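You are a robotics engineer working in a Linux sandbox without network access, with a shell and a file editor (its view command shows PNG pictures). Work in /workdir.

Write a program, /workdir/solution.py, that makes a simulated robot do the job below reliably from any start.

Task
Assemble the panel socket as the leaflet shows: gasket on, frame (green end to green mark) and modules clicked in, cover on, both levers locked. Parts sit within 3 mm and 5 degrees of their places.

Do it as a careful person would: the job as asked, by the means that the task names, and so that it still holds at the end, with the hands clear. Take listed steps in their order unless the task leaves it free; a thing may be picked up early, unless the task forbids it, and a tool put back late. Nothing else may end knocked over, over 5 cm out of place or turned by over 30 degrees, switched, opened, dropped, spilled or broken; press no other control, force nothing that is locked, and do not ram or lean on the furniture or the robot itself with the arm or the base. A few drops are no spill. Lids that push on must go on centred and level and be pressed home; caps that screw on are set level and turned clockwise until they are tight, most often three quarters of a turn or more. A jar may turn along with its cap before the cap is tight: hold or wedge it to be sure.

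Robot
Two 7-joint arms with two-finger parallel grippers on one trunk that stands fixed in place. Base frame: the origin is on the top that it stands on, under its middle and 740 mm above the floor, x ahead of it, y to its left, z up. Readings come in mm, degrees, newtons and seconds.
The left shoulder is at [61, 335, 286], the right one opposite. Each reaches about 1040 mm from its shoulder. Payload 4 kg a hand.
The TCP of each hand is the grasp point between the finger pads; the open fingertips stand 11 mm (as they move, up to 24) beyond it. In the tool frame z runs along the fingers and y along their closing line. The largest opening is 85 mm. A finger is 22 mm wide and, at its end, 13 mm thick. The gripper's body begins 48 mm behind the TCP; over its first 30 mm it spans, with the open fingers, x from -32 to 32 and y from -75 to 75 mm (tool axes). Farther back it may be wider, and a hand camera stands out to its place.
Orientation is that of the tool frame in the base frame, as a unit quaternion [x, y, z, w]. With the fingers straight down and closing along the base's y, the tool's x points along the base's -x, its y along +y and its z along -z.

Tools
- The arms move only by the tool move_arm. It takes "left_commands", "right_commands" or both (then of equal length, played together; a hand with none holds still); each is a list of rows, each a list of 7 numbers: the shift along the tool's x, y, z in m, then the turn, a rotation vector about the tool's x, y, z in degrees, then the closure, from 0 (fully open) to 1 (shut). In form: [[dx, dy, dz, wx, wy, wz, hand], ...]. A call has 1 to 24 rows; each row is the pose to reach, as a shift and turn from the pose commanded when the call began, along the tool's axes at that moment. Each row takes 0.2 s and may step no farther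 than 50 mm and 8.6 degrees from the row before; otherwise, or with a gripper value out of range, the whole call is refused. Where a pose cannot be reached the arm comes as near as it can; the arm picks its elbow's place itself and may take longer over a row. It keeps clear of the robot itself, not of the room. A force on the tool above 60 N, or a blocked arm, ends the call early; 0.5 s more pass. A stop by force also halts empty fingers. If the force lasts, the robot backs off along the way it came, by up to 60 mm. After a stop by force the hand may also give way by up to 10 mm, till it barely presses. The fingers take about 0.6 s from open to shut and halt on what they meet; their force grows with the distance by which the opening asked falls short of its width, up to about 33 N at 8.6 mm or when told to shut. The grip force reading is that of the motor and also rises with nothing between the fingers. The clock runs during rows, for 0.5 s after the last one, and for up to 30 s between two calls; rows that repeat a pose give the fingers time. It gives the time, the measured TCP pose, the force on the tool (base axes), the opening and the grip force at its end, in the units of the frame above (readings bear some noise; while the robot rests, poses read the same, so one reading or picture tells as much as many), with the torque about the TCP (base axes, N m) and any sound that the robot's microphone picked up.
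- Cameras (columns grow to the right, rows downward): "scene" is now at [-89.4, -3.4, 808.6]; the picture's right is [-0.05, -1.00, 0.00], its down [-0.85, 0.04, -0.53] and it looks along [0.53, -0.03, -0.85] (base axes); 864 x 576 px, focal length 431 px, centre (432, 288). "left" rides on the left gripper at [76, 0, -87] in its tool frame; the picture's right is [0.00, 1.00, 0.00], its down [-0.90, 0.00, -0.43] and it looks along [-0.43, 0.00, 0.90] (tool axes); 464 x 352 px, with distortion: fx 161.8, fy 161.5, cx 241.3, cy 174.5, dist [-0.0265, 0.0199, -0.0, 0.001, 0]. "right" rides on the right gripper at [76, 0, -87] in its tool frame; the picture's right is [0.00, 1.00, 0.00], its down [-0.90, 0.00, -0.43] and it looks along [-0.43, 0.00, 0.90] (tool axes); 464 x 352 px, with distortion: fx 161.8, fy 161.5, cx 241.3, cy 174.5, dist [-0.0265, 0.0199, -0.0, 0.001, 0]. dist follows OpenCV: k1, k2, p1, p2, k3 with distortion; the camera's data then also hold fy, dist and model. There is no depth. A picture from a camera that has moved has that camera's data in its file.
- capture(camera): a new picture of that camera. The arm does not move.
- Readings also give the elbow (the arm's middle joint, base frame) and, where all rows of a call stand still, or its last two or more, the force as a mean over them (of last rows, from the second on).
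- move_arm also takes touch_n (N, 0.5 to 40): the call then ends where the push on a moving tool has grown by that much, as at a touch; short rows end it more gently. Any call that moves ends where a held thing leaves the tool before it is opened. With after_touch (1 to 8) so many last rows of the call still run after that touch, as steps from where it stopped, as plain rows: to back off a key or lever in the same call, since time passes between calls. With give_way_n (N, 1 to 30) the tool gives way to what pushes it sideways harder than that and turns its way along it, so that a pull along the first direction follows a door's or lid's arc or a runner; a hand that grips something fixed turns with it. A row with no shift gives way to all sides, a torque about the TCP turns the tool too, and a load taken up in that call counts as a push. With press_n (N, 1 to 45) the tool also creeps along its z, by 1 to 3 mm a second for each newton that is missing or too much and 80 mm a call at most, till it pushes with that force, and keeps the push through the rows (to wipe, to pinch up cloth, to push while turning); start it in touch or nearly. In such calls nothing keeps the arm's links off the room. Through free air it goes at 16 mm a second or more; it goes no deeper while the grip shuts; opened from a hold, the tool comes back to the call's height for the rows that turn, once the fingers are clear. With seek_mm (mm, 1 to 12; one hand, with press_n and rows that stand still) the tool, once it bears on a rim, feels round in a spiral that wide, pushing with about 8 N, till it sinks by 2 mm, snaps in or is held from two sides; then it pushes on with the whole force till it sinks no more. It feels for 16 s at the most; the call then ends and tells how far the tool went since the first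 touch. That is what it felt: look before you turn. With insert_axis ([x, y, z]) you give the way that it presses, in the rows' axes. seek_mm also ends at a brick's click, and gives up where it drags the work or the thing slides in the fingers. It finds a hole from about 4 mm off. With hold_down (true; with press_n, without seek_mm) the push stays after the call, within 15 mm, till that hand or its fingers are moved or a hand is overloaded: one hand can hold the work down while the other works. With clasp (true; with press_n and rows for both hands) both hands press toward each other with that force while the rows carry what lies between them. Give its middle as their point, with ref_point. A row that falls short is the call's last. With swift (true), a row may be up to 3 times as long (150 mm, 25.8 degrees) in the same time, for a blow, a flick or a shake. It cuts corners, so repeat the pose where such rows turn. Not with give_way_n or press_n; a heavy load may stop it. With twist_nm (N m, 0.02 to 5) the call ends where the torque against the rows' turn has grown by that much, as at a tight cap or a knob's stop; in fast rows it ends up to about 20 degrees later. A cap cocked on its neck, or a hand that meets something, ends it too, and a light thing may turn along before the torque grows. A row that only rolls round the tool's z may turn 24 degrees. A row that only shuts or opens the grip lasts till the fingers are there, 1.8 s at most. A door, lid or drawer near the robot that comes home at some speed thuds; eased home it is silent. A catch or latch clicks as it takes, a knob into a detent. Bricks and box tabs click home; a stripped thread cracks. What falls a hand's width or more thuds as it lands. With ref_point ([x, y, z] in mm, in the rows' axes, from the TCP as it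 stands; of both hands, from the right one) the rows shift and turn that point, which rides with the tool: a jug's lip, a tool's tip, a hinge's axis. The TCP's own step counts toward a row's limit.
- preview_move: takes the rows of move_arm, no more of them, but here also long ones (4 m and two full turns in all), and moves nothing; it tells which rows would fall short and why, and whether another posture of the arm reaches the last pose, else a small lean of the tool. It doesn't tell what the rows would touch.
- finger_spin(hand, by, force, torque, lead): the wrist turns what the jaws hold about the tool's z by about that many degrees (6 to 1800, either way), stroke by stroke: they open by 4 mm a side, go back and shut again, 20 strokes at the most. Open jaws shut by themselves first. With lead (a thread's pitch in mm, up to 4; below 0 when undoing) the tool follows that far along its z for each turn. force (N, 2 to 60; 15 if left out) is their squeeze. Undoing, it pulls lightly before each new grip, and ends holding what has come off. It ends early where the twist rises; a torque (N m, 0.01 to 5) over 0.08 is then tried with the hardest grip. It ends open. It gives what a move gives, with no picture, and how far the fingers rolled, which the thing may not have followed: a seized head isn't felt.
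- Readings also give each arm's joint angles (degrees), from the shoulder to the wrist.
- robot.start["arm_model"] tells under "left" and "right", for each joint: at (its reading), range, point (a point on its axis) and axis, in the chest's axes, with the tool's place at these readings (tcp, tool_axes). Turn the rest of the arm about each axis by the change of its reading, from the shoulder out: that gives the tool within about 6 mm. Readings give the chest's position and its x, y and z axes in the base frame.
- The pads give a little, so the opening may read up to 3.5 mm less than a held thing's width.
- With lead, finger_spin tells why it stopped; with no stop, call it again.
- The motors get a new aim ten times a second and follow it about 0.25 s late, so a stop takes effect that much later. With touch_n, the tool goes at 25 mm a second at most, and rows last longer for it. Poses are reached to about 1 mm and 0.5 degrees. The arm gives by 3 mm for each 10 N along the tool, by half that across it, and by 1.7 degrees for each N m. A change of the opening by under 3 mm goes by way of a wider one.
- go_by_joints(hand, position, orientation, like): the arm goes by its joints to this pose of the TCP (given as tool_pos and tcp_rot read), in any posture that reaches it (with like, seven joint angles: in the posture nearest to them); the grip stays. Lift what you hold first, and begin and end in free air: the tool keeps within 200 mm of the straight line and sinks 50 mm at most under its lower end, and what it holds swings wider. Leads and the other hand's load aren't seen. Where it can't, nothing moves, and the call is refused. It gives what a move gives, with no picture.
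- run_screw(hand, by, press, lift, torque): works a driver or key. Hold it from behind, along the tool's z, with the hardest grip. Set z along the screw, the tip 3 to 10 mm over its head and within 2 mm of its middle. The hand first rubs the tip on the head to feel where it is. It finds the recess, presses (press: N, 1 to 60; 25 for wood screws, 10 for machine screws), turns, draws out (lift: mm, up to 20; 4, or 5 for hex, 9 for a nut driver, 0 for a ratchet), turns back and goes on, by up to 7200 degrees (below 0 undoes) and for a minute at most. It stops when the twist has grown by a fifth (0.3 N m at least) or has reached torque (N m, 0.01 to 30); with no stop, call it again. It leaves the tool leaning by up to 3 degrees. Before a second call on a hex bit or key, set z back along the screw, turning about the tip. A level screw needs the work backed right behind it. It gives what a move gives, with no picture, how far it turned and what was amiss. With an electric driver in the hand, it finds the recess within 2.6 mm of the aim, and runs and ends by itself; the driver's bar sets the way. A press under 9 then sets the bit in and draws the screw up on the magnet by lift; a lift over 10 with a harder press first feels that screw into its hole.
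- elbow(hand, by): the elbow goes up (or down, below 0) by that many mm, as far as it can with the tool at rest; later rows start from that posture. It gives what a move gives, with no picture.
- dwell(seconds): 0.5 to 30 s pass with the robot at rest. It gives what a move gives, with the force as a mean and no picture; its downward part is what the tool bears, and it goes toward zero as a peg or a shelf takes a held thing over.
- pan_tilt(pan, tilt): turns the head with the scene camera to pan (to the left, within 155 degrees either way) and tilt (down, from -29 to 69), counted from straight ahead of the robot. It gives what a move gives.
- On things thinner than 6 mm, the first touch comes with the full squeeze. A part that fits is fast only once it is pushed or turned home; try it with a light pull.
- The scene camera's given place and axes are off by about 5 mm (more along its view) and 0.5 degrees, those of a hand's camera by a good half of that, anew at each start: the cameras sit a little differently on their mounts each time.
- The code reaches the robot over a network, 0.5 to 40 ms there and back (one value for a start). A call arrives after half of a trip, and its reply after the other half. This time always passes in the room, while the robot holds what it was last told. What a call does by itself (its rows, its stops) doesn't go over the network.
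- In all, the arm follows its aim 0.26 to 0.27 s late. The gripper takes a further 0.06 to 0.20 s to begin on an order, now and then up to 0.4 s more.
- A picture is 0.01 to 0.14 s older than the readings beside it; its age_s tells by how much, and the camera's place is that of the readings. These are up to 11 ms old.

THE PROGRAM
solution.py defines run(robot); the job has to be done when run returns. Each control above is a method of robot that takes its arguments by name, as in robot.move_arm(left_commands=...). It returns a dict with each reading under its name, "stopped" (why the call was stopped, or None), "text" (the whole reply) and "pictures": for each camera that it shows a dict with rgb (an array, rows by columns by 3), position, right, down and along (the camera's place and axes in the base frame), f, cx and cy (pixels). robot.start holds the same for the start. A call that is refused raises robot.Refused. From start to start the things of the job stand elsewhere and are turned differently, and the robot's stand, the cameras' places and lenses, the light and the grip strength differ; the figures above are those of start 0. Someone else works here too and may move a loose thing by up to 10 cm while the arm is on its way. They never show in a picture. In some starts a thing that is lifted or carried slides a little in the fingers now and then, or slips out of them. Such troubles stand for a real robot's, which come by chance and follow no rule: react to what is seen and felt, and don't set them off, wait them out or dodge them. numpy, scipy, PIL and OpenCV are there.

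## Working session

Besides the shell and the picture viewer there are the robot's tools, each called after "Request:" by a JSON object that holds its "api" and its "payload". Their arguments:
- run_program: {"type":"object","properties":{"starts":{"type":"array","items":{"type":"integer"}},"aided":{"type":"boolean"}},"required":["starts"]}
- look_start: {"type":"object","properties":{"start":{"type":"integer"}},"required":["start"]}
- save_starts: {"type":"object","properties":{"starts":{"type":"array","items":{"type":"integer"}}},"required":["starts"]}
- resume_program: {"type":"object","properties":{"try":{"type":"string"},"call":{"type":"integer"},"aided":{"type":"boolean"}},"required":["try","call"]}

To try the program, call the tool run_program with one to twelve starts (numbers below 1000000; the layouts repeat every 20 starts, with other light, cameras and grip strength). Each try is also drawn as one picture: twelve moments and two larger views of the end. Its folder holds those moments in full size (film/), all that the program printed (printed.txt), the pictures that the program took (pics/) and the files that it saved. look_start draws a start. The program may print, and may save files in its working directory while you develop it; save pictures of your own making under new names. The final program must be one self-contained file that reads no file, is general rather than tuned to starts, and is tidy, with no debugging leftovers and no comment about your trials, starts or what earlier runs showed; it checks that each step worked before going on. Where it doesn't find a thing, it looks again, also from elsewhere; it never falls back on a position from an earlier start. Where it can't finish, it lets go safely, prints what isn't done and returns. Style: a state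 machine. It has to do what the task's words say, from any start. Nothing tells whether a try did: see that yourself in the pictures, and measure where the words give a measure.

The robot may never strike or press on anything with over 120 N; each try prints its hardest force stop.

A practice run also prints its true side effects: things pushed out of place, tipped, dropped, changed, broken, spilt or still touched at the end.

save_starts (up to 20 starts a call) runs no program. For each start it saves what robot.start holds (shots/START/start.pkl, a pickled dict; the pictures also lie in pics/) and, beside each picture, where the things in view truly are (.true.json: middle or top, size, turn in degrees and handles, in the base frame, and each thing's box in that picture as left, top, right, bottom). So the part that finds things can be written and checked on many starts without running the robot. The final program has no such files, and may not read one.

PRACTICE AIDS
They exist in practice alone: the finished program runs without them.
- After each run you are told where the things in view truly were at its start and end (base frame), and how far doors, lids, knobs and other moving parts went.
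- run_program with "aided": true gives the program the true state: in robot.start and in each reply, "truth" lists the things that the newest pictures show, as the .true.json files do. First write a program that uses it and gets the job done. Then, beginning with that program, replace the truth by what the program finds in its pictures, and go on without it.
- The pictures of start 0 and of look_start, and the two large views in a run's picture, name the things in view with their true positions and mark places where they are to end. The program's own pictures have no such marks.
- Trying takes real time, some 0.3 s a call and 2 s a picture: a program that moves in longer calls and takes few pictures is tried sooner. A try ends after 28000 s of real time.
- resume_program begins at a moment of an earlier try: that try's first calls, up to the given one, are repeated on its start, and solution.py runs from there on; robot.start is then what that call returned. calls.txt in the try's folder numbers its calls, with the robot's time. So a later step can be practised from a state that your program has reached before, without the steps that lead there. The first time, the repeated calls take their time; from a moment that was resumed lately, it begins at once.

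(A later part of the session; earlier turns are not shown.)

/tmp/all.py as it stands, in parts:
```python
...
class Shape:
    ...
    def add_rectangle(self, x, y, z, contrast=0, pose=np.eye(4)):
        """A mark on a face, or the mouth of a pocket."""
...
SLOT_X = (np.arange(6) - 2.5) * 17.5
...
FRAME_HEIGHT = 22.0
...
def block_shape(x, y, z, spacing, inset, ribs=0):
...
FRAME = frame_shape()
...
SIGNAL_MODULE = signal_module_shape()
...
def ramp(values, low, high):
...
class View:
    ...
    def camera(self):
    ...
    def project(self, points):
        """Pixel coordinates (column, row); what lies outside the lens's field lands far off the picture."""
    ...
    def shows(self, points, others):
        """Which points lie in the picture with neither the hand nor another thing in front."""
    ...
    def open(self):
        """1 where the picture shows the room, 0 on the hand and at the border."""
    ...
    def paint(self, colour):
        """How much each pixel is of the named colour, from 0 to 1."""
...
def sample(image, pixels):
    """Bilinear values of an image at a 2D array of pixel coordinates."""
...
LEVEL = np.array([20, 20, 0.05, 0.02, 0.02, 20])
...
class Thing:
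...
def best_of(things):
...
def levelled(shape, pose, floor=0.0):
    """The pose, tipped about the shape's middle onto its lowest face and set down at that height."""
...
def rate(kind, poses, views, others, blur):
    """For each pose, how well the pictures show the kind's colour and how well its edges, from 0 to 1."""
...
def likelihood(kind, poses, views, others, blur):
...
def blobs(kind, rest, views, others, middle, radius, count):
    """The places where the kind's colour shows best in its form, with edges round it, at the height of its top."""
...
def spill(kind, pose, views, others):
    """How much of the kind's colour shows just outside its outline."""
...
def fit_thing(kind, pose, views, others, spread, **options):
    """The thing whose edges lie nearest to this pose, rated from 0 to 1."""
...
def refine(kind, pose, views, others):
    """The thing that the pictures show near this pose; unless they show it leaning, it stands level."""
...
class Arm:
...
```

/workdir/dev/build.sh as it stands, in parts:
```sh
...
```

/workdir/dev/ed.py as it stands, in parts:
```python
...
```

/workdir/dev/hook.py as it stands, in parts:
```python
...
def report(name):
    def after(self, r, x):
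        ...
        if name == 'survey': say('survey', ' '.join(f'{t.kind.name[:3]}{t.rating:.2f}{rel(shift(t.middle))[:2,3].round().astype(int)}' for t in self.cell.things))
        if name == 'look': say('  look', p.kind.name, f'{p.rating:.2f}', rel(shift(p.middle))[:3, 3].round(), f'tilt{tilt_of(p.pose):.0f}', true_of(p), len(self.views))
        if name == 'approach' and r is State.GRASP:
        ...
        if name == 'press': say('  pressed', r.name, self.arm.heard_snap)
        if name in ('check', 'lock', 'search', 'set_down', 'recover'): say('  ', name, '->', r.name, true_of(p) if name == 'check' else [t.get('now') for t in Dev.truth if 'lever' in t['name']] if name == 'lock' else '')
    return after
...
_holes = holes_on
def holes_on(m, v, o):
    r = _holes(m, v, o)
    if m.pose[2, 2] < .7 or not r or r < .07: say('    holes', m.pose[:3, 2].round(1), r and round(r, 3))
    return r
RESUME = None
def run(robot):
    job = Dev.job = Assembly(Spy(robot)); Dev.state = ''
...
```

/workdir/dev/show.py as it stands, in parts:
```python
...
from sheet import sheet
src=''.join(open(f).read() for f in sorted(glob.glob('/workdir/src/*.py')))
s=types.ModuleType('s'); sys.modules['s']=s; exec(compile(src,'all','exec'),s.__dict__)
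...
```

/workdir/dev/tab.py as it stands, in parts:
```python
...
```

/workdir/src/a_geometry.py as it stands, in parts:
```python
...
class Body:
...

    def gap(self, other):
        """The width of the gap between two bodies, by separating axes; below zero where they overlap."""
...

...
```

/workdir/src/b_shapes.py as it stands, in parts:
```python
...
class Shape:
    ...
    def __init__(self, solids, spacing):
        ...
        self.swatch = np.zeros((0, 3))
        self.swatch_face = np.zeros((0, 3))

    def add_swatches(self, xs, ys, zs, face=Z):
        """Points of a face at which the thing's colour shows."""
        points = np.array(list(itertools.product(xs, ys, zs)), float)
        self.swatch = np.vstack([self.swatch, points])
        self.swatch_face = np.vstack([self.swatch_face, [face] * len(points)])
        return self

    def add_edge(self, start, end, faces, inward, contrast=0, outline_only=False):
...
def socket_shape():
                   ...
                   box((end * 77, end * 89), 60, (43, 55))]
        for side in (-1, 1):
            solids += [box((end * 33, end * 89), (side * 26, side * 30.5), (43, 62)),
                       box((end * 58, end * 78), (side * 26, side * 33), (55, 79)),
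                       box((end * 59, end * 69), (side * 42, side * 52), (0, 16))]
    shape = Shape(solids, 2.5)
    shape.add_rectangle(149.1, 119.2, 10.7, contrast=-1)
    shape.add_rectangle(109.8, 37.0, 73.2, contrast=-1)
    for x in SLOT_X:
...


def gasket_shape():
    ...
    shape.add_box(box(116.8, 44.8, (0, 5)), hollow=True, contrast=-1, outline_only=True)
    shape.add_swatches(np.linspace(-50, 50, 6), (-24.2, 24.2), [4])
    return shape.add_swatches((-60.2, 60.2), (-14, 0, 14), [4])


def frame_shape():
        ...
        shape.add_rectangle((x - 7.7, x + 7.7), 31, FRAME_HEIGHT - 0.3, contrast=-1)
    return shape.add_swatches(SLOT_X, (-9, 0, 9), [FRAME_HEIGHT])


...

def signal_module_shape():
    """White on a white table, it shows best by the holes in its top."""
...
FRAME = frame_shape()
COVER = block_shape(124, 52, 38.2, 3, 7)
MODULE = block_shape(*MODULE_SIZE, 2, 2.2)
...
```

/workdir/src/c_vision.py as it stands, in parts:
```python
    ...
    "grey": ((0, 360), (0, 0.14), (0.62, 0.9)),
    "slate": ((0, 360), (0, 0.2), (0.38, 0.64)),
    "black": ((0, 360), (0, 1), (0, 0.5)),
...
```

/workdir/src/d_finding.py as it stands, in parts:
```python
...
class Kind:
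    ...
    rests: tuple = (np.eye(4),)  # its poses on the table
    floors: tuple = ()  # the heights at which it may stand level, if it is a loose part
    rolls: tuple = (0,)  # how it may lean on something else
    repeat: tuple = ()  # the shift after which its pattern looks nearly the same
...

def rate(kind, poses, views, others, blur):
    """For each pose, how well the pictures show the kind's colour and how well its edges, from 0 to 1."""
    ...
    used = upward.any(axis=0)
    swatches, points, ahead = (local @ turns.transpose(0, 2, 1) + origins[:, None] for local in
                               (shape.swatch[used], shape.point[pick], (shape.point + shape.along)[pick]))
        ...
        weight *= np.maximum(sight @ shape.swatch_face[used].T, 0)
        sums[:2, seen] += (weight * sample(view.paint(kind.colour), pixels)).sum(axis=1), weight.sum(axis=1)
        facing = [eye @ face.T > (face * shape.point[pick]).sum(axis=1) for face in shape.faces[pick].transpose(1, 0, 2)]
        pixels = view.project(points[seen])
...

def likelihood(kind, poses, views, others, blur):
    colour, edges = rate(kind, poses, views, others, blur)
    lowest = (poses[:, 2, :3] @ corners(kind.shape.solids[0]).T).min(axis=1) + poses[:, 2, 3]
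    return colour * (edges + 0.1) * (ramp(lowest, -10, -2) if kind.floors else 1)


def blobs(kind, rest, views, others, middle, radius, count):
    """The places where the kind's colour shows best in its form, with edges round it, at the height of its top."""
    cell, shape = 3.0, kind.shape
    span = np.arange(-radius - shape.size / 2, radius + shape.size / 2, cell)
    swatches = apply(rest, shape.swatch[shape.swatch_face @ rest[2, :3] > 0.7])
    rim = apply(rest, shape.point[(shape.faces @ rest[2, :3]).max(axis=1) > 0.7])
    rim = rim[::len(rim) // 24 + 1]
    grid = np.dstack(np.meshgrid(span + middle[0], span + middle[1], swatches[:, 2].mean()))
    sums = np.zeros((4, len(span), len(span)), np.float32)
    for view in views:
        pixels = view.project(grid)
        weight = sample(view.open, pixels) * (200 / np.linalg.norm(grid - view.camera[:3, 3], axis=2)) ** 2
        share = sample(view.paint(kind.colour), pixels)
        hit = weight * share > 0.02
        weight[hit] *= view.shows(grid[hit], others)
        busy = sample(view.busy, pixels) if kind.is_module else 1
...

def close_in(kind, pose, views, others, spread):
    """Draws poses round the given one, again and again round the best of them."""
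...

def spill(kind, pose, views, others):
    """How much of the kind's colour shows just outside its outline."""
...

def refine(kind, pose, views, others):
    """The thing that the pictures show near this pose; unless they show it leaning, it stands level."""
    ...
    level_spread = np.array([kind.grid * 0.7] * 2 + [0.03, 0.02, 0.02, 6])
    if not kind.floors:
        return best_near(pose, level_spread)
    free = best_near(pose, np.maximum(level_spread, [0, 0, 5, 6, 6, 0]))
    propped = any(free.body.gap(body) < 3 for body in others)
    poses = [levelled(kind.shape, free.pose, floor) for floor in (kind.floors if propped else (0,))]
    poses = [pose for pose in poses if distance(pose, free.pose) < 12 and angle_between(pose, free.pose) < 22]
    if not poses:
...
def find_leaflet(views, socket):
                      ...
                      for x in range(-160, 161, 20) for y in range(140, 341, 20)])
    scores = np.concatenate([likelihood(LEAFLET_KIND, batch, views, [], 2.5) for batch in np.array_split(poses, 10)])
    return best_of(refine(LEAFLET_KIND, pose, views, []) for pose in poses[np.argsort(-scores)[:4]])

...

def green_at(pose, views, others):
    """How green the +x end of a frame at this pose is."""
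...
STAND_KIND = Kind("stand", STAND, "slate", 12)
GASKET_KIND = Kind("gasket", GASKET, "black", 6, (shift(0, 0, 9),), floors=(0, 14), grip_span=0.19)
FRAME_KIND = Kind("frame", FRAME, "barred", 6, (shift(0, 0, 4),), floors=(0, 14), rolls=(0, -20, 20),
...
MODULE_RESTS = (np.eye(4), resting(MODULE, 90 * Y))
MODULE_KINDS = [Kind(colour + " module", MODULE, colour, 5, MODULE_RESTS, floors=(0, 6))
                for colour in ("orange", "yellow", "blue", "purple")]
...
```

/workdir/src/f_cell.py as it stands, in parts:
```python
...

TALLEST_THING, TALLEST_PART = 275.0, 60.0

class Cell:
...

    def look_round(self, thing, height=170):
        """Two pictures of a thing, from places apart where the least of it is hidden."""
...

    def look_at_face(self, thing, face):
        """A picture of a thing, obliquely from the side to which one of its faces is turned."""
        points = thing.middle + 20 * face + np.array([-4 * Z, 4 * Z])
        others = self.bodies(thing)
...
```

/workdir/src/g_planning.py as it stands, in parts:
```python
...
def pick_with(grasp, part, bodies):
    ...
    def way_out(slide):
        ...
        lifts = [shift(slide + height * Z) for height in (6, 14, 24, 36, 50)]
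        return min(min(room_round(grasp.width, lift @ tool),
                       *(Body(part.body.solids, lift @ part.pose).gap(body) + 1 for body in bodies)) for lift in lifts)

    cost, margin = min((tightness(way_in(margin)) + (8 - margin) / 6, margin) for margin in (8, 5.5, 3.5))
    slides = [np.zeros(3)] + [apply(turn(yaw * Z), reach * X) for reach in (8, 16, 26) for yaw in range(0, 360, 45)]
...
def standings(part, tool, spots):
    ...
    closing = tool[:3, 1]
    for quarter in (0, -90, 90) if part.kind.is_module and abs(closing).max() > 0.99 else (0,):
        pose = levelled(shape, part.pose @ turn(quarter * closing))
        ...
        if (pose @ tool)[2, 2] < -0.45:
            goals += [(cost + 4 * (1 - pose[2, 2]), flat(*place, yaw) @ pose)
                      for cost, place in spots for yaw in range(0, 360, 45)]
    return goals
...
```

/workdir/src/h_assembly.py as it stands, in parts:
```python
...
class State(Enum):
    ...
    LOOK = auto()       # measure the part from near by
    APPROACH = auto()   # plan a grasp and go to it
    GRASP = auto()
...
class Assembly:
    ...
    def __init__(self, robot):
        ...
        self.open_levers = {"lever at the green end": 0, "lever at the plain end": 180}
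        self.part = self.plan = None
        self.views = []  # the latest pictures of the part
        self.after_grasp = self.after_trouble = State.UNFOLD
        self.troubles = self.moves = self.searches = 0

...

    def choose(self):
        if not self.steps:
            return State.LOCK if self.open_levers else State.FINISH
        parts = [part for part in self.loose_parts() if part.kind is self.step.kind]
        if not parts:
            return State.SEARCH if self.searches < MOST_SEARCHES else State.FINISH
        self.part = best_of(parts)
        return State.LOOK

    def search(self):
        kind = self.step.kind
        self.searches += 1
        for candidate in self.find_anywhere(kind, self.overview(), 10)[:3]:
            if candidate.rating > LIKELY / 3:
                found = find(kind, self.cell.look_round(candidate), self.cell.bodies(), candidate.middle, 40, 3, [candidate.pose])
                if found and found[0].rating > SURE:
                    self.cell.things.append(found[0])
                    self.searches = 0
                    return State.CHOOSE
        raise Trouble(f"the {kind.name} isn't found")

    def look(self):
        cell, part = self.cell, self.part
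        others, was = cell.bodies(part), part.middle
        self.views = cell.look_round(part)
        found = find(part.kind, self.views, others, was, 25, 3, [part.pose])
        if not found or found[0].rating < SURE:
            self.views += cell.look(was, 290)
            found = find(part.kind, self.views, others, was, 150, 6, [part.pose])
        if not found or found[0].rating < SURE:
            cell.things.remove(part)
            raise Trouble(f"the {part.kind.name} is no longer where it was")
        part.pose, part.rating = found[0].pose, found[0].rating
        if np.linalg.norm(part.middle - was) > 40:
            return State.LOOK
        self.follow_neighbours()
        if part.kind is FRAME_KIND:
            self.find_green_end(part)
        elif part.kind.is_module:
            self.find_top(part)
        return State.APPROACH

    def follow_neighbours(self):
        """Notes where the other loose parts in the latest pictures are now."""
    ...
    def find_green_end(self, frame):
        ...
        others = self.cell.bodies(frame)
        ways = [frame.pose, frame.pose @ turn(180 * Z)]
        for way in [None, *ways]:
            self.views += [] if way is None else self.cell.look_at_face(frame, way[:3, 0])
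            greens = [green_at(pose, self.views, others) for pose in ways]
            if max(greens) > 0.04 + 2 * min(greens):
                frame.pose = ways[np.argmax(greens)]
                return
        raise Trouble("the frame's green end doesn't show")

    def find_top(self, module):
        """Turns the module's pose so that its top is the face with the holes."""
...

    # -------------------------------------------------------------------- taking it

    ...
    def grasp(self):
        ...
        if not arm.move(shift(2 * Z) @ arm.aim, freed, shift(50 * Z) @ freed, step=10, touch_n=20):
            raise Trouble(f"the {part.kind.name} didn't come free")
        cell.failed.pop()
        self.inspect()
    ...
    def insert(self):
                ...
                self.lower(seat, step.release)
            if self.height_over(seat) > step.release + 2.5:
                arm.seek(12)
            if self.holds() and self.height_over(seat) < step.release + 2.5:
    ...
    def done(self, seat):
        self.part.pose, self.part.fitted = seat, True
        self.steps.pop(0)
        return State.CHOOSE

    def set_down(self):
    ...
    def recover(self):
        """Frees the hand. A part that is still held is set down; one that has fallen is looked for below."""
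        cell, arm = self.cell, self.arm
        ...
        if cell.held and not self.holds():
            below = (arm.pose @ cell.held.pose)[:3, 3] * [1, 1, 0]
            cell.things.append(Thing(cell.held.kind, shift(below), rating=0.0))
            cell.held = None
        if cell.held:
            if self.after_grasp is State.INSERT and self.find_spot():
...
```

```bash
cd /workdir; cp -r src dev/src_v5a; python3 - <<'E'
import sys; sys.path.insert(0,'dev')
from ed import *
rep(B,'''        self.swatch_face = np.zeros((0, 3))

    def add_swatches(self, xs, ys, zs, face=Z):
        """Points of a face at which the thing's colour shows."""''','''        self.swatch_face = np.zeros((0, 3))
        self.swatch_colour = np.zeros(0, str)

    def add_swatches(self, xs, ys, zs, face=Z, colour=""):
        """Points of a face at which the thing's own colour shows, or the one that is named."""''')
rep(B,'''[face] * len(points)])
        return self''','''[face] * len(points)])
        self.swatch_colour = np.append(self.swatch_colour, [colour] * len(points))
        return self''')
rep(B,'''    shape.add_swatches(np.linspace(-50, 50, 6), (-24.2, 24.2), [4])
    return shape.add_swatches((-60.2, 60.2), (-14, 0, 14), [4])
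''','''    for face in (Z, X, Y):
        shape.add_swatches(np.linspace(-50, 50, 6), (-24.2, 24.2), [3], face)
        shape.add_swatches((-60.2, 60.2), (-14, 0, 14), [3], face)
    return shape
''')
rep(B,'''    return shape.add_swatches(SLOT_X, (-9, 0, 9), [FRAME_HEIGHT])
''','''    for side in (-1, 1):
        shape.add_swatches(SLOT_X, [side * 18.3], (5, 17), side * Y, "metal")
        shape.add_swatches((51.5, 52.5, 53.5), [side * 18.3], (15, 19), side * Y, "green")
    shape.add_swatches(SLOT_X, (-10, 10), [0], -Z, "metal").add_swatches([-54.3], (-10, 0, 10), (5, 17), -X, "metal")
    shape.add_swatches([54.3], (-13, -8, 8, 13), (15, 19), X, "green")
    return shape.add_swatches(SLOT_X, (-9, 0, 9), [FRAME_HEIGHT])
''')
rep(C,'''    "slate":''','''    "metal": ((0, 360), (0, 0.16), (0.5, 2)),
    "slate":''')
rep(D,'''        sums[:2, seen] += (weight * sample(view.paint(kind.colour), pixels)).sum(axis=1), weight.sum(axis=1)
''','''        share = sum(sample(view.paint(name or kind.colour), pixels) * (colours == name) for name in set(colours))
        sums[:2, seen] += (weight * share).sum(axis=1), weight.sum(axis=1)
''')
rep(D,'''    swatches, points, ahead = (''','''    colours = shape.swatch_colour[used]
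    swatches, points, ahead = (''')
sub(D,"def likelihood(","def blobs(",'''def likelihood(kind, poses, views, others, blur):
    """How well the pictures show a thing at each of the poses. A loose part can't be sunk in the table."""
    lowest = (poses[:, 2, :3] @ corners(kind.shape.solids[0]).T).min(axis=1) + poses[:, 2, 3]
    scores = ramp(lowest, -10, -2) if kind.floors else np.ones(len(poses))
    possible = np.flatnonzero(scores)
    for first in range(0, len(possible), 1000):
        batch = possible[first:first + 1000]
        colour, edges = rate(kind, poses[batch], views, others, blur)
        scores[batch] *= colour * (edges + 0.1)
    return scores


def varied(shape, poses, steps):
    """The poses, each shifted and turned about the shape's middle by its row of six numbers."""
    result = np.tile(np.eye(4), (len(steps), 1, 1))
    result[:, :3, :3] = Rotation.from_rotvec(steps[:, 3:], degrees=True).as_matrix() @ poses[..., :3, :3]
    result[:, :3, 3] = poses[..., :3, 3] + steps[:, :3] + (poses - result)[:, :3, :3] @ shape.middle
    return result


''')
sub(D,"def close_in(","def spill(",'''def tumbled_guesses(kind, views, others, middle, radius, count):
    """Poses of any tilt and height, drawn where the pictures agree on the kind's colour and then varied."""
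    shape, random = kind.shape, np.random.default_rng(0)
    cue = "green" if shape is FRAME else ""
    cloud = random.uniform([-radius, -radius, 0], [radius, radius, 135], (500, 500, 3)) + middle * [1, 1, 0]
    sums = np.zeros((2, 500, 500), np.float32)
    for view in views:
        pixels = view.project(cloud)
        weight = sample(view.open, pixels) * [view.shows(row, others) for row in cloud]
        busy = sample(view.busy, pixels) if shape is SIGNAL_MODULE else 1
        sums += weight * busy * sample(view.paint(cue or kind.colour), pixels), weight
    odds = (sums[0] / (sums[1] + 1)).ravel().astype(float) ** 5 + 1e-12
    anchors = random.choice(shape.swatch[shape.swatch_colour == cue], 40000)
    poses = np.tile(np.eye(4), (len(anchors), 1, 1))
    poses[:, :3, :3] = Rotation.from_quat(random.normal(size=(len(anchors), 4))).as_matrix()
    poses[:, :3, 3] = (random.choice(cloud.reshape(-1, 3), len(anchors), p=odds / odds.sum())
                       - np.einsum("nij,nj->ni", poses[:, :3, :3], anchors))
    scores = likelihood(kind, poses, views, others, 4)
    for kept, size, blur in ((300, 1, 4), (200, 0.7, 2.5), (120, 0.5, 2.5), (60, 0.3, 1.5), (40, 0.2, 1.5)):
        steps = random.normal(0, size * np.repeat([5, 200 / np.sqrt(shape.size * 10)], 3), (kept, 30, 6))
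        steps[:, 0] = 0
        poses = varied(shape, np.repeat(poses[np.argsort(-scores)[:kept]], 30, axis=0), steps.reshape(-1, 6))
        scores = likelihood(kind, poses, views, others, blur)
        best = scores.reshape(kept, 30).argmax(axis=1) + 30 * np.arange(kept)
        poses, scores = poses[best], scores[best]
    guesses = []
    for pose in poses[np.argsort(-scores)]:
        outline = apply(pose, corners(shape.solids[0]))
        if all(np.linalg.norm(outline[:, None] - other, axis=2).min(axis=1).max() > 6 for _, other in guesses):
            guesses.append((pose, outline))
    return [pose for pose, _ in guesses[:count]]


def close_in(kind, pose, views, others, spread):
    """Draws poses round the given one, again and again round the best of them."""
    random = np.random.default_rng(0)
    mean, cover = np.zeros(6), np.diag(spread ** 2)
    for blur in (2.5, 2.5, 2.5, 1.5, 1.5, 1.5, 0.8, 0.8):
        draws = random.multivariate_normal(mean, cover, 120, method="cholesky")
        order = np.argsort(-likelihood(kind, varied(kind.shape, pose, draws), views, others, blur))[:14]
        steps = draws[order] - mean
        mean, cover = draws[order].mean(axis=0), 0.25 * cover + 0.75 * steps.T @ steps / len(steps)
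    return varied(kind.shape, pose, mean[None])[0]


''')
rep(D,'''    scores = np.concatenate([likelihood(LEAFLET_KIND, batch, views, [], 2.5) for batch in np.array_split(poses, 10)])
''','''    scores = likelihood(LEAFLET_KIND, poses, views, [], 2.5)
''')
E
cat > dev/u17.py <<'E'
from lg import *
ims=[]
for run,a,b,p,k in (('021_start14',299,345,(610,-361,18),s.FRAME_KIND),('021_start2',100,150,(427,92,49),s.GASKET_KIND)):
    L=logs(run); LL=at(L,a,b); LL.sort(key=lambda l:np.linalg.norm(l['view'].camera[:3,3]-p)+1000*(not l['view'].shows(np.array([p],float),[])[0]))
    V=[l['view'] for l in LL[:5]]; O=[s.ROBOT]+[t.body for t in things(LL[0]) if t.kind is not k]
    t0=time.time(); G=s.tumbled_guesses(k,V,O,np.array(p)+[30,30,0],170,8); t1=time.time()
    R=[s.refine(k,g,V,O) for g in G]; print(f'{t1-t0:.0f}s {time.time()-t1:.0f}s')
    for g,r in zip(G,R): print(f'{s.likelihood(k,g[None],V,O,1.5)[0]:.2f}',s.apply(g,k.shape.middle)-p,f'{s.tilt_of(g):.0f} -> {r.rating:.2f}',r.middle-p,f'{s.tilt_of(r.pose):.0f}')
    r=s.best_of(R)
    for v in V[:4]: ims.append(overlay(v,[(k.shape,r.pose)],crop(v,p,75),2))
sheet(ims,4,'dev/v.png',1)
E
python3 dev/u17.py
```

```text
13s 7s
0.61 [-28.3 -47.4 124.8] 85 -> 0.01 [-27.4 -37.4  81.6] 86
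0.57 [-2.4 -0.2 -1.2] 166 -> 0.28 [ 0.5 -0.9 -7. ] 180
0.56 [-4.9 -0.4  2.2] 172 -> 0.29 [ 0.5 -0.9 -7. ] 180
0.56 [-2.9  0.8  2.3] 164 -> 0.29 [ 0.5 -1.  -7. ] 180
0.56 [-4.1 -0.2  1.9] 103 -> 0.47 [-1.6  1.5  0.3] 90
0.56 [-5.5 -0.1  5. ] 174 -> 0.28 [ 0.5 -0.9 -7. ] 180
0.56 [-2.9 -0.6  0.7] 170 -> 0.28 [ 0.5 -0.8 -7. ] 180
0.55 [-5.2 -0.1  4.5] 161 -> 0.28 [ 0.5 -0.8 -7. ] 180
14s 2s
0.57 [  9.7 -79.4 -19.6] 86 -> 0.00 [ 10.8 -79.3 -36.8] 85
0.53 [  0.6 -70.2 -12.5] 86 -> 0.00 [  8.4 -76.8 -17.3] 84
0.52 [ 12.7 -77.1   1.7] 80 -> 0.05 [ 13.1 -75.4  -2.4] 82
0.51 [ 20.7 -90.1 -27.2] 88 -> 0.00 [  9.1 -78.2 -30.6] 80
0.50 [ 11.5 -79.9 -11.2] 94 -> 0.06 [ 13.3 -83.9 -22.7] 97
0.49 [  0.2 -70.1 -33.1] 92 -> 0.03 [  5.  -74.4 -20.3] 79
0.49 [  8.3 -73.1   1.9] 102 -> 0.24 [  6.4 -71.   -9. ] 90
0.49 [ -9.6 -56.7  -7.5] 87 -> 0.04 [ -5.6 -58.2  -2.7] 79
```

View /workdir/dev/v.png

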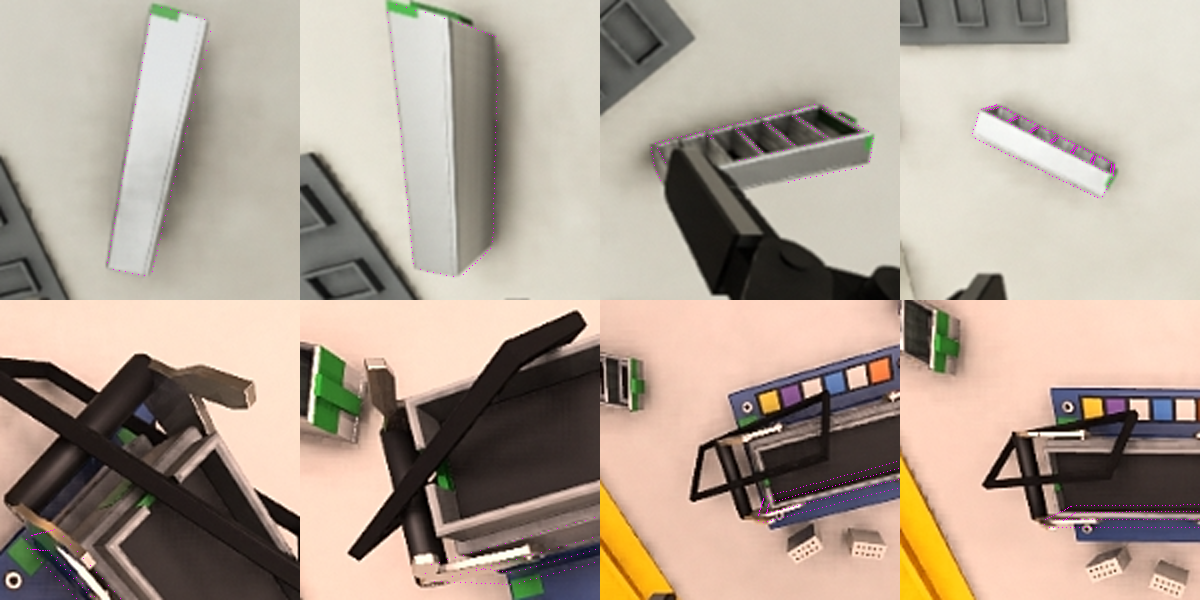

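```bash
cd /workdir; python3 - <<'E'
import sys; sys.path.insert(0,'dev')
from ed import *
import re
rep(D,"    floors: tuple = ()  # the heights at which it may stand level, if it is a loose part\n","    loose: bool = False\n")
t=open(D).read(); t=t.replace("floors=(0, 14)","loose=True").replace("floors=(0, 6)","loose=True").replace("if kind.floors else","if kind.loose else").replace("if not kind.floors:","if not kind.loose:"); open(D,'w').write(t)
rep(D,'''    propped = any(free.body.gap(body) < 3 for body in others)
    poses = [levelled(kind.shape, free.pose, floor) for floor in (kind.floors if propped else (0,))]
''','''    propped = any(free.body.gap(body) < 3 for body in others)
    poses = [levelled(kind.shape, free.pose, floor) for floor in floors_round(free.body, others)]
''')
rep(D,'''def refine(''','''def floors_round(body, others):
    """The heights at which a body may stand: the table's, and the tops of the boxes close to it."""
    boxes = [Body(solid[None], other.pose) for other in others if other.gap(body) < 6 for solid in other.solids]
    return {0} | {round(near.highest()) for near in boxes if near.gap(body) < 6}


def refine(''')
rep('/workdir/src/a_geometry.py','''    def gap(self''','''    def highest(self):
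        middle, half = self.extent(Z[None])
        return float((middle + half).max())

    def gap(self''')
sub(D,"def holes_on(","def green_at(",'''def holes_on(part, views, others):
    """How spotted the face is that the part's pose takes for its top; None where no picture shows it."""
    span = part.kind.shape.span
    long, short = (X, Y) if span[0] > span[1] else (Y, X)
    steps = np.linspace(-0.385, 0.385, int(long @ span * 0.8))
    points = [span * (step * long + side * short + Z) for step in steps for side in np.linspace(-0.24, 0.24, 5)]
    trend = np.vander(steps, 3)
    spots = []
    for view, pixels in patch_of(part, points, Z, views, others):
        lines = sample(view.rgb, pixels).reshape(len(steps), -1)
        rest = lines - trend @ np.linalg.lstsq(trend, lines, rcond=None)[0]
        spots.append(rest.reshape(-1, 3).std(axis=0).max() / lines.reshape(-1, 3).mean(axis=0).max())
    return max(spots, default=None)


''')
rep(B,"COVER = block_shape(124, 52, 38.2, 3, 7)","COVER = cover_shape()")
rep(B,"def signal_module_shape():",'''def cover_shape():
    """A box that is open below."""
    return block_shape(124, 52, 38.2, 3, 7).add_rectangle(117, 45, 0, contrast=-1, pose=turn(180 * X))


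def signal_module_shape():''')
rep(D,'''    return [pose for pose, _ in guesses[:count]]''','''    return [pose for pose, _ in guesses[:count]]''')
# cell
sub(F,"    def look_round(self","    def look_at_face(self",'''    def look_round(self, thing, height=170, count=2):
        """Pictures of a thing, from places apart where the least of it is hidden."""
        points = apply(thing.pose, corners(thing.kind.shape.solids[0]))
        others = [body for body in self.bodies(thing) if body.gap(thing.body) < 120]
        aside = height * count / (count + 6)
        views = []

        def fault(eye):
            hidden = sum(body.hides(points, eye, -1.5).mean() for body in others)
            alike = sum(max(0, 1 - np.linalg.norm(eye - view.camera[:3, 3]) / (height / 2)) for view in views)
            return 3 * hidden + 4 * alike

        for _ in range(count):
            views += self.look(thing.middle, height, (-aside, aside), fault=fault)
        return views

''')
rep(F,"points = thing.middle + 20 * face + np.array([-4 * Z, 4 * Z])","points = thing.middle + (abs(face @ thing.pose[:3, :3]) @ thing.kind.shape.span / 2 + 3) * face + [-4 * Z, 4 * Z]")
rep(F,"TALLEST_THING, TALLEST_PART = 275.0, 60.0","TALLEST_THING, TALLEST_PART, TALLEST_FALLEN_PART = 275.0, 60.0, 140.0")
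# planning
rep(G,'''        return min(min(room_round(grasp.width, lift @ tool),
                       *(Body(part.body.solids, lift @ part.pose).gap(body) + 1 for body in bodies)) for lift in lifts)
''','''        return min(min(room_round(grasp.width, lift @ tool),
                       *(Body(part.body.solids, lift @ part.pose).gap(body) + 1 - min(0, part.body.gap(body))
                         for body in bodies)) for lift in lifts)
''')
rep(G,"if part.kind.is_module and abs(closing).max() > 0.99 else (0,):","if part.kind is not GASKET_KIND and abs(closing).max() > 0.99 else (0,):")
rep(G,'''            goals += [(cost + 4 * (1 - pose[2, 2]), flat(*place, yaw) @ pose)
                      for cost, place in spots for yaw in range(0, 360, 45)]''','''            turns_left = 1 - pose[2, 2] + (0 if part.kind.is_module else abs(pose[2, 1]))
            goals += [(cost + 5 * turns_left, flat(*place, yaw) @ pose)
                      for cost, place in spots for yaw in range(0, 360, 45)]''')
rep(G,'''@ turn(180 * Z)]


def steps_for''','''@ turn(180 * Z)]

    def guides(self, pose):
        """Tells whether a part at this pose has entered its guide."""
        x, y, z = apply(inverse(self.seat), pose[:3, 3])
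        return np.hypot(x, y) < 3 and z < self.entry - 3 and min(angle_between(seat, pose) for seat in self.seats()) < 8


def steps_for''')
# assembly
t=open(H).read(); t=t.replace("kind.floors","kind.loose"); open(H,'w').write(t)
rep(H,"    APPROACH = auto() ","    ORIENT = auto()     # tell its top from its other faces\n    APPROACH = auto() ")
rep(H,"        self.part = self.plan = None\n","        self.part = self.plan = None\n        self.lost = None  # a part that has to be searched for, at the place where it was last\n")
rep(H,"self.troubles = self.moves = self.searches = 0","self.troubles = self.moves = self.searches = self.presses = 0")
sub(H,"    def choose(self):","    def follow_neighbours(self):",'''    def choose(self):
        if not self.steps:
            return State.LOCK if self.open_levers else State.FINISH
        parts = [part for part in self.loose_parts() if part.kind is self.step.kind]
        if not parts and not self.lost:
            self.lost = Thing(self.step.kind, self.socket.pose)
        if self.lost:
            return State.SEARCH if self.searches < MOST_SEARCHES else State.FINISH
        self.part = max(parts, key=lambda part: part.rating + self.step.guides(part.pose))
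        return State.LOOK

    def search(self):
        """Looks round the place where the part was last, and every other time over the whole table."""
        cell, kind, others = self.cell, self.lost.kind, self.cell.bodies()
        self.searches += 1
        cell.floor = TALLEST_FALLEN_PART
        if self.searches % 2:
            middle, radius = self.lost.middle, 150 + 20 * self.searches
            views = cell.look_round(Thing(kind, at_height(self.lost.pose, 30)), 230 + 20 * self.searches, 5)
        else:
            middle, radius, views = apply(self.socket.pose, 60 * Y), 480, self.overview()
        guesses = tumbled_guesses(kind, views, others, middle, radius, 10)
        cell.floor = 0
        for candidate in find(kind, views, others, middle, radius, 8, guesses)[:3]:
            if candidate.rating > LIKELY / 3:
                self.views = cell.look_round(candidate, count=3)
                found = find(kind, self.views, others, candidate.middle, 40, 3, [candidate.pose])
                if found and found[0].rating > SURE:
                    self.part, self.lost, self.searches = found[0], None, 0
                    cell.things.append(self.part)
                    return State.ORIENT
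        raise Trouble(f"the {kind.name} isn't found")

    def look(self):
        cell, part = self.cell, self.part
        self.views = cell.look_round(part)
        found = find(part.kind, self.views, cell.bodies(part), part.middle, 25, 3, [part.pose])
        if not found or found[0].rating < SURE:
            cell.things.remove(part)
            self.lost = part
            raise Trouble(f"the {part.kind.name} is no longer where it was")
        part.pose, part.rating = found[0].pose, found[0].rating
        return State.ORIENT

    def orient(self):
        part = self.part
        self.follow_neighbours()
        if part.kind is GASKET_KIND:
            part.pose = max(turned_over(part, 180), key=lambda way: way[2, 2])
        elif part.kind is COVER_KIND:
            self.find_opening(part)
        else:
            self.find_top(part)
        if part.kind is FRAME_KIND:
            self.find_green_end(part)
        return State.APPROACH

''')
sub(H,"    def find_top(self","    # -------------------------------------------------------------------- taking it",'''    def find_top(self, part):
        """Turns the part's pose so that its top is the face with the holes."""
        others = self.cell.bodies(part)
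        ways = sorted(turned_over(part, 90 if part.kind.is_module else 180), key=lambda way: -way[2, 2])
        spots = []
        for way in ways:
            if way[2, 2] > -0.7 and holes_on(Thing(part.kind, way), self.views, others) is None:
                self.views += self.cell.look_at_face(part, way[:3, 2])
            spots.append(holes_on(Thing(part.kind, way), self.views, others))
            if way[2, 2] > 0.7 and (spots[-1] or 0) > SPOTTED:
                break
        way = ways[np.argmax([1.3 * SPOTTED if value is None else value for value in spots])]
        part.pose = fit_thing(part.kind, way, self.views, others, LEVEL).pose

    def find_opening(self, cover):
        """Turns the cover's pose so that its open side is below."""
        others, ways = self.cell.bodies(cover), turned_over(cover, 180)
        for way in ways if abs(cover.pose[2, 2]) < 0.7 else ():
            self.views += self.cell.look_at_face(cover, way[:3, 2])
        cover.pose = best_of(fit_thing(cover.kind, way, self.views, others, LEVEL) for way in ways).pose

''')
rep(D,"def rate(kind",'''def turned_over(part, step):
    """The part's pose, turned about its x by each multiple of the step, with its underside at the same height."""
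    shape = part.kind.shape
    ways = [part.pose @ turn_about(shape.middle, angle * X) for angle in range(0, 360, step)]
    return [shift(0, 0, part.body.lowest() - Body(shape.solids, way).lowest()) @ way for way in ways]


def rate(kind''')
rep(H,'''        cell, part = self.cell, self.part
        if part.kind is self.step.kind and self.take_up(''','''        cell, part = self.cell, self.part
        if part.kind is self.step.kind and self.step.guides(part.pose) and self.presses < 2:
            self.presses += 1
            self.arm.heard_snap = False
            return State.PRESS if self.step.top else State.CHECK
        if part.kind is self.step.kind and self.take_up(''')
rep(H,'''            raise Trouble(f"the {part.kind.name} didn't come free")
''','''            if self.holds():
                arm.move(tool, step=5, touch_n=10)
                self.let_go()
            raise Trouble(f"the {part.kind.name} didn't come free")
''')
rep(H,"            if self.height_over(seat) > step.release + 2.5:\n                arm.seek","            if self.holds() and self.height_over(seat) > step.release + 2.5:\n                arm.seek")
rep(H,"        self.steps.pop(0)\n","        self.steps.pop(0)\n        self.presses = 0\n")
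rep(H,'''            below = (arm.pose @ cell.held.pose)[:3, 3] * [1, 1, 0]
            cell.things.append(Thing(cell.held.kind, shift(below), rating=0.0))
            cell.held = None
''','''            self.lost, cell.held = Thing(cell.held.kind, arm.pose @ cell.held.pose), None
''')
rep(H,'''one that has fallen is looked for below."""''','''one that has fallen is searched for."""''')
rep(H,"ways = [frame.pose, frame.pose @ turn(180 * Z)]","ways = [frame.pose, frame.pose @ turn(180 * Z)]")
rep(K,"if name == 'look': say(","if name == 'orient': say(")
rep(K,"""[t.get('now') for t in Dev.truth if 'lever' in t['name']] if name == 'lock' else '')""","""'')""")
rep(K,"    if m.pose[2, 2] < .7 or not r or r < .07: say(","    if m.pose[2, 2] < .7 or not r or r < .07: say(")
rep(K,"RESUME = None\n","""_find = find
def find(kind, *a, **k):
    r = _find(kind, *a, **k)
    if Dev.state == 'search' or Dev.state == 'look' and (not r or r[0].rating < SURE): say('    found', ' | '.join(f'{t.rating:.2f} t{tilt_of(t.pose):.0f} {true_of(t)}' for t in r[:3]))
    return r
RESUME = None
""")
E
cat > dev/drop.py <<'E'

# ---- deliberate drops
_carry = Assembly.carry
def carry(self, pose, height):
    if not hasattr(Dev, 'rng'):
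        Dev.rng = np.random.default_rng(int(abs(self.robot.start['pictures']['scene']['position'][0] * 1e4)) + SEED); Dev.dropped = set()
        Dev.first = Dev.rng.choice(FIRSTS)
    n = 9 - len(self.steps)
    if Dev.state != 'insert' or n in Dev.dropped or n < Dev.first or n in SKIP or Dev.rng.random() > (1 if n in (0, 1, 8) else MODULES): return _carry(self, pose, height)
    Dev.dropped.add(n); arm = self.arm
    path = self.cell.route(self.tool_for(pose, height), 0)
    if not path or not arm.can_follow(path): return _carry(self, pose, height)
    cut = int(Dev.rng.integers(1, len(path))); start = max(0, cut - 20)
    if start: arm.move(*path[:start])
    rows = path[start:cut + 1]; c = arm.commands(rows); k = arm.side + '_commands'
    for r in c[k][-2:]: r[6] = 1 - (arm.width + 10) / 85
    arm.read(self.robot.move_arm(**c)); arm.aim = rows[-1]
    say('DROP', self.cell.held.kind.name, cut, len(path), rel(arm.aim @ self.cell.held.pose)[:3, 3].round())
    arm.move(shift(0, 0, 40) @ arm.aim); arm.move(opening=0); self.troubles -= 1
    raise Trouble('dropped')
Assembly.carry = carry
SEED, FIRSTS, SKIP, MODULES = 0, [0, 0, 0, 1, 1, 2], (), 0.5
E
bash dev/build.sh dev/hook.py dev/drop.py; cat dev/both.sh; sed -n 1,40p dev/t5.py
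```

```text
cd /workdir; export OMP_NUM_THREADS=1 OPENBLAS_NUM_THREADS=1; (python3 dev/$1.py $2 0,3,10,2,4,5 > /tmp/a.txt &  python3 dev/$1.py $2 7,8,13,14,15,16 > /tmp/b.txt; wait); python3 dev/tab.py /tmp/a.txt /tmp/b.txt
import sys,time; sys.path.insert(0,'dev')
from t3 import *
names=sys.argv[1].split(',')
for st in list(map(int,sys.argv[2].split(','))):
    L,S,T=loadset(st)
    N=[l for l in L if l['tag']=='near']
    def body(t):
        k=kind_of(t['name']); return s.Body(k.shape.solids,s.flat(*t['centre'],t['yaw'])@s.shift(-k.shape.middle))
    for t in T:
        k=kind_of(t['name']); V=[l['view'] for l in N if l['about']['centre']==t['centre']]
        if not V or not any(n in k.name for n in names): continue
        O=[RB,s.Body(s.SOCKET.solids,S),s.Body(s.LEAFLET.solids,leaflet(T))]+[body(u) for u in T if u is not t and kind_of(u['name']) and u['tilt']<12]
        s.DBG.clear()
        t0=time.time(); F=s.find(k,V,O,np.array(t['centre']),25,3); dt=time.time()-t0
        x=''
        for f,l,p in s.DBG:
            if F and (F[0] is f or F[0] is l): x=f" [T{t['tilt']} f{f.rating:.2f}@{s.tilt_of(f.pose):.0f} l{l.rating:.2f}{' P' if p else ''}]"
        print(st,k.name,f'{dt:.1f}s',' | '.join(f'{f.rating:.2f} {err(f,T)}' for f in F[:1])+x)
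```

```bash
cd /workdir; sed -i '/s.DBG.clear()/d; /for f,l,p in s.DBG/,+1d' dev/t5.py; bash dev/both.sh t5 frame,cover,gasket,module 2>&1 | cut -c1-330
```

```text
gasket 0.6 s ; 0: 0.93 d0.7,z-2,y-0,t2 ; 3: 0.85 d0.4,z-1,y1,t0 ; 10: 0.86 d0.9,z-1,y0,t0 ; 2: 0.87 d0.3,z-1,y-0,t0 ; 4: 0.81 d1.0,z-1,y-0,t0 ; 5: 0.89 d0.4,z-1,y0,t0 ; 7: 0.84 d0.4,z-1,y0,t0 ; 8: 0.84 d0.5,z-1,y-0,t0 ; 13: 0.88 d0.3,z-1,y0,t0 ; 14: 0.84 d0.6,z-1,y-0,t0 ; 15: 0.86 d0.5,z-1,y0,t0 ; 16: 0.85 d0.4,z-1,y-0,t0
cover 2.2 s ; 0: 0.90 d1.1,z-1,y0,t-0 ; 3: 0.76 d1.1,z-2,y0,t-2 ; 10: 0.81 d0.5,z-2,y-0,t0 ; 2: 0.89 d0.3,z-1,y0,t1 ; 4: 0.71 d2.1,z-1,y0,t0 ; 5: 0.93 d0.2,z-1,y0,t0 ; 7: 0.76 d0.4,z-1,y-0,t0 ; 8: 0.92 d0.5,z-1,y0,t-0 ; 13: 0.90 d0.7,z-1,y0,t0 ; 14: 0.83 d0.6,z-1,y-0,t-0 ; 15: 0.82 d0.7,z-2,y-0,t1 ; 16: 0.89 d0.1,z-1,y0,t0
frame 2.8 s ; 0: 0.81 d1.5,z0,y0,t0 ; 3: 0.68 d1.7,z-4,y-0,t-2 ; 10: 0.66 d1.4,z-3,y-0,t-4 ; 2: 0.82 d1.4,z0,y-0,t0 ; 4: 0.55 d2.8,z0,y-0,t0 ; 5: 0.80 d1.0,z-0,y1,t0 ; 7: 0.77 d1.7,z-0,y-0,t0 ; 8: 0.76 d2.1,z-1,y-0,t1 ; 13: 0.72 d1.4,z-1,y-1,t1 ; 14: 0.64 d1.4,z-1,y-0,t1 ; 15: 0.81 d1.5,z-1,y0,t-1 ; 16: 0.83 d1.3,z-1,y0,t-0
orange module 0.7 s ; 0: 0.84 d0.6,z-0,y-0,t0 ; 3: 0.84 d0.5,z-0,y-1,t0 ; 10: 0.89 d0.9,z-0,y-1,t0 ; 2: 0.85 d0.4,z-0,y1,t0 ; 4: 0.89 d1.3,z-0,y1,t0 ; 5: 0.83 d0.3,z-0,y1,t0 ; 7: 0.86 d0.5,z-0,y1,t0 ; 8: 0.84 d0.2,z-0,y-0,t0 ; 13: 0.81 d0.2,z-0,y-0,t0 ; 14: 0.85 d0.3,z-0,y1,t0 ; 15: 0.80 d0.7,z0,y1,t0 ; 16: 0.78 d0.7,z-0,y1,t0
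white module 1.3 s ; 0: 0.79 d0.9,z-0,y-1,t0 ; 0: 0.26 d10.2,z-8,y-33,t74 ; 3: 0.70 d0.1,z0,y-24,t-0 ; 3: 0.78 d0.7,z-0,y1,t0 ; 10: 0.67 d0.5,z0,y0,t0 ; 10: 0.79 d0.5,z0,y1,t0 ; 2: 0.82 d0.5,z-0,y0,t0 ; 2: 0.84 d0.6,z0,y1,t0 ; 4: 0.81 d0.7,z-0,y0,t0 ; 4: 0.78 d0.3,z0,y-0,t0 ; 5: 0.74 d0.6,z-0,y0,t0 ; 5: 0.76 d0.3,z-0,y0,t0 ; 7: 
blue module 0.7 s ; 0: 0.70 d0.9,z-0,y0,t0 ; 3: 0.58 d0.5,z-0,y-1,t0 ; 10: 0.51 d0.5,z0,y-1,t0 ; 2: 0.69 d0.4,z-0,y1,t0 ; 4: 0.63 d1.1,z-0,y-0,t0 ; 5: 0.66 d0.4,z-0,y-0,t0 ; 7: 0.57 d0.4,z-0,y1,t0 ; 8: 0.66 d0.0,z-0,y-0,t0 ; 13: 0.67 d0.3,z-0,y1,t0 ; 14: 0.70 d0.2,z-0,y2,t0 ; 15: 0.86 d0.5,z0,y73,t-0 ; 16: 0.72 d0.2,z0,y-1,t0
purple module 1.0 s ; 0: 0.55 d0.5,z-0,y-2,t0 ; 3: 0.50 d0.2,z-0,y0,t0 ; 10: 0.62 d0.4,z-1,y-1,t1 ; 2: 0.57 d0.8,z-0,y-0,t0 ; 4: 0.51 d0.9,z-0,y2,t0 ; 5: 0.53 d0.2,z-0,y-3,t0 ; 7: 0.55 d0.4,z-0,y-2,t0 ; 8: 0.54 d0.1,z-0,y0,t0 ; 13: 0.53 d0.5,z-0,y-1,t0 ; 14: 0.52 d0.4,z-0,y-0,t0 ; 15: 0.50 d0.1,z-0,y1,t0 ; 16: 0.49 d0.2,z-0,y2,t
yellow module 0.7 s ; 0: 0.81 d0.4,z0,y0,t0 ; 3: 0.82 d0.6,z-0,y0,t0 ; 10: 0.84 d0.9,z0,y1,t0 ; 2: 0.88 d0.2,z-0,y0,t0 ; 4: 0.83 d0.7,z-0,y1,t0 ; 5: 0.79 d0.7,z0,y-2,t0 ; 7: 0.79 d0.4,z-0,y1,t0 ; 8: 0.81 d0.5,z-0,y-0,t0 ; 13: 0.88 d0.4,z-0,y0,t0 ; 14: 0.86 d0.3,z-0,y1,t0 ; 15: 0.78 d0.2,z-0,y1,t0 ; 16: 0.80 d0.3,z-0,y1,t0
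```

```bash
cd /workdir; sed -i "s#glob.glob('/workdir/src/\*.py')#glob.glob(__import__('os').environ.get('SRC','/workdir/src')+'/*.py')#" dev/show.py; SRC=dev/src_v5a python3 dev/t5.py white 0; python3 dev/t5.py white 0; cat > dev/u18.py <<'E'
from lg import *
L,S,T=loadset(0); ims=[]
for t in T:
    if 'white' in t['name']:
        V=[l['view'] for l in L if l['tag']=='near' and l['about']['centre']==t['centre']]
        F=s.find(s.MODULE_KINDS[4],V,[],np.array(t['centre']),25,3); print([(round(f.rating,2),err(f,T)) for f in F])
        for v in V: ims.append(overlay(v,[(s.MODULE,F[0].pose)],crop(v,t['centre'],45),3))
sheet(ims,4,'dev/v.png',1)
E
python3 dev/u18.py
```

```text
0 white module 1.7s 0.79 d0.9,z-0,y-1,t0
0 white module 2.4s 0.26 d10.2,z-8,y-33,t74
0 white module 1.2s 0.79 d0.9,z-0,y-1,t0
0 white module 2.0s 0.26 d10.2,z-8,y-33,t74
[(0.79, 'd0.9,z-0,y-1,t0')]
[(0.08, 'd7.7,z3,y2,t72')]
```

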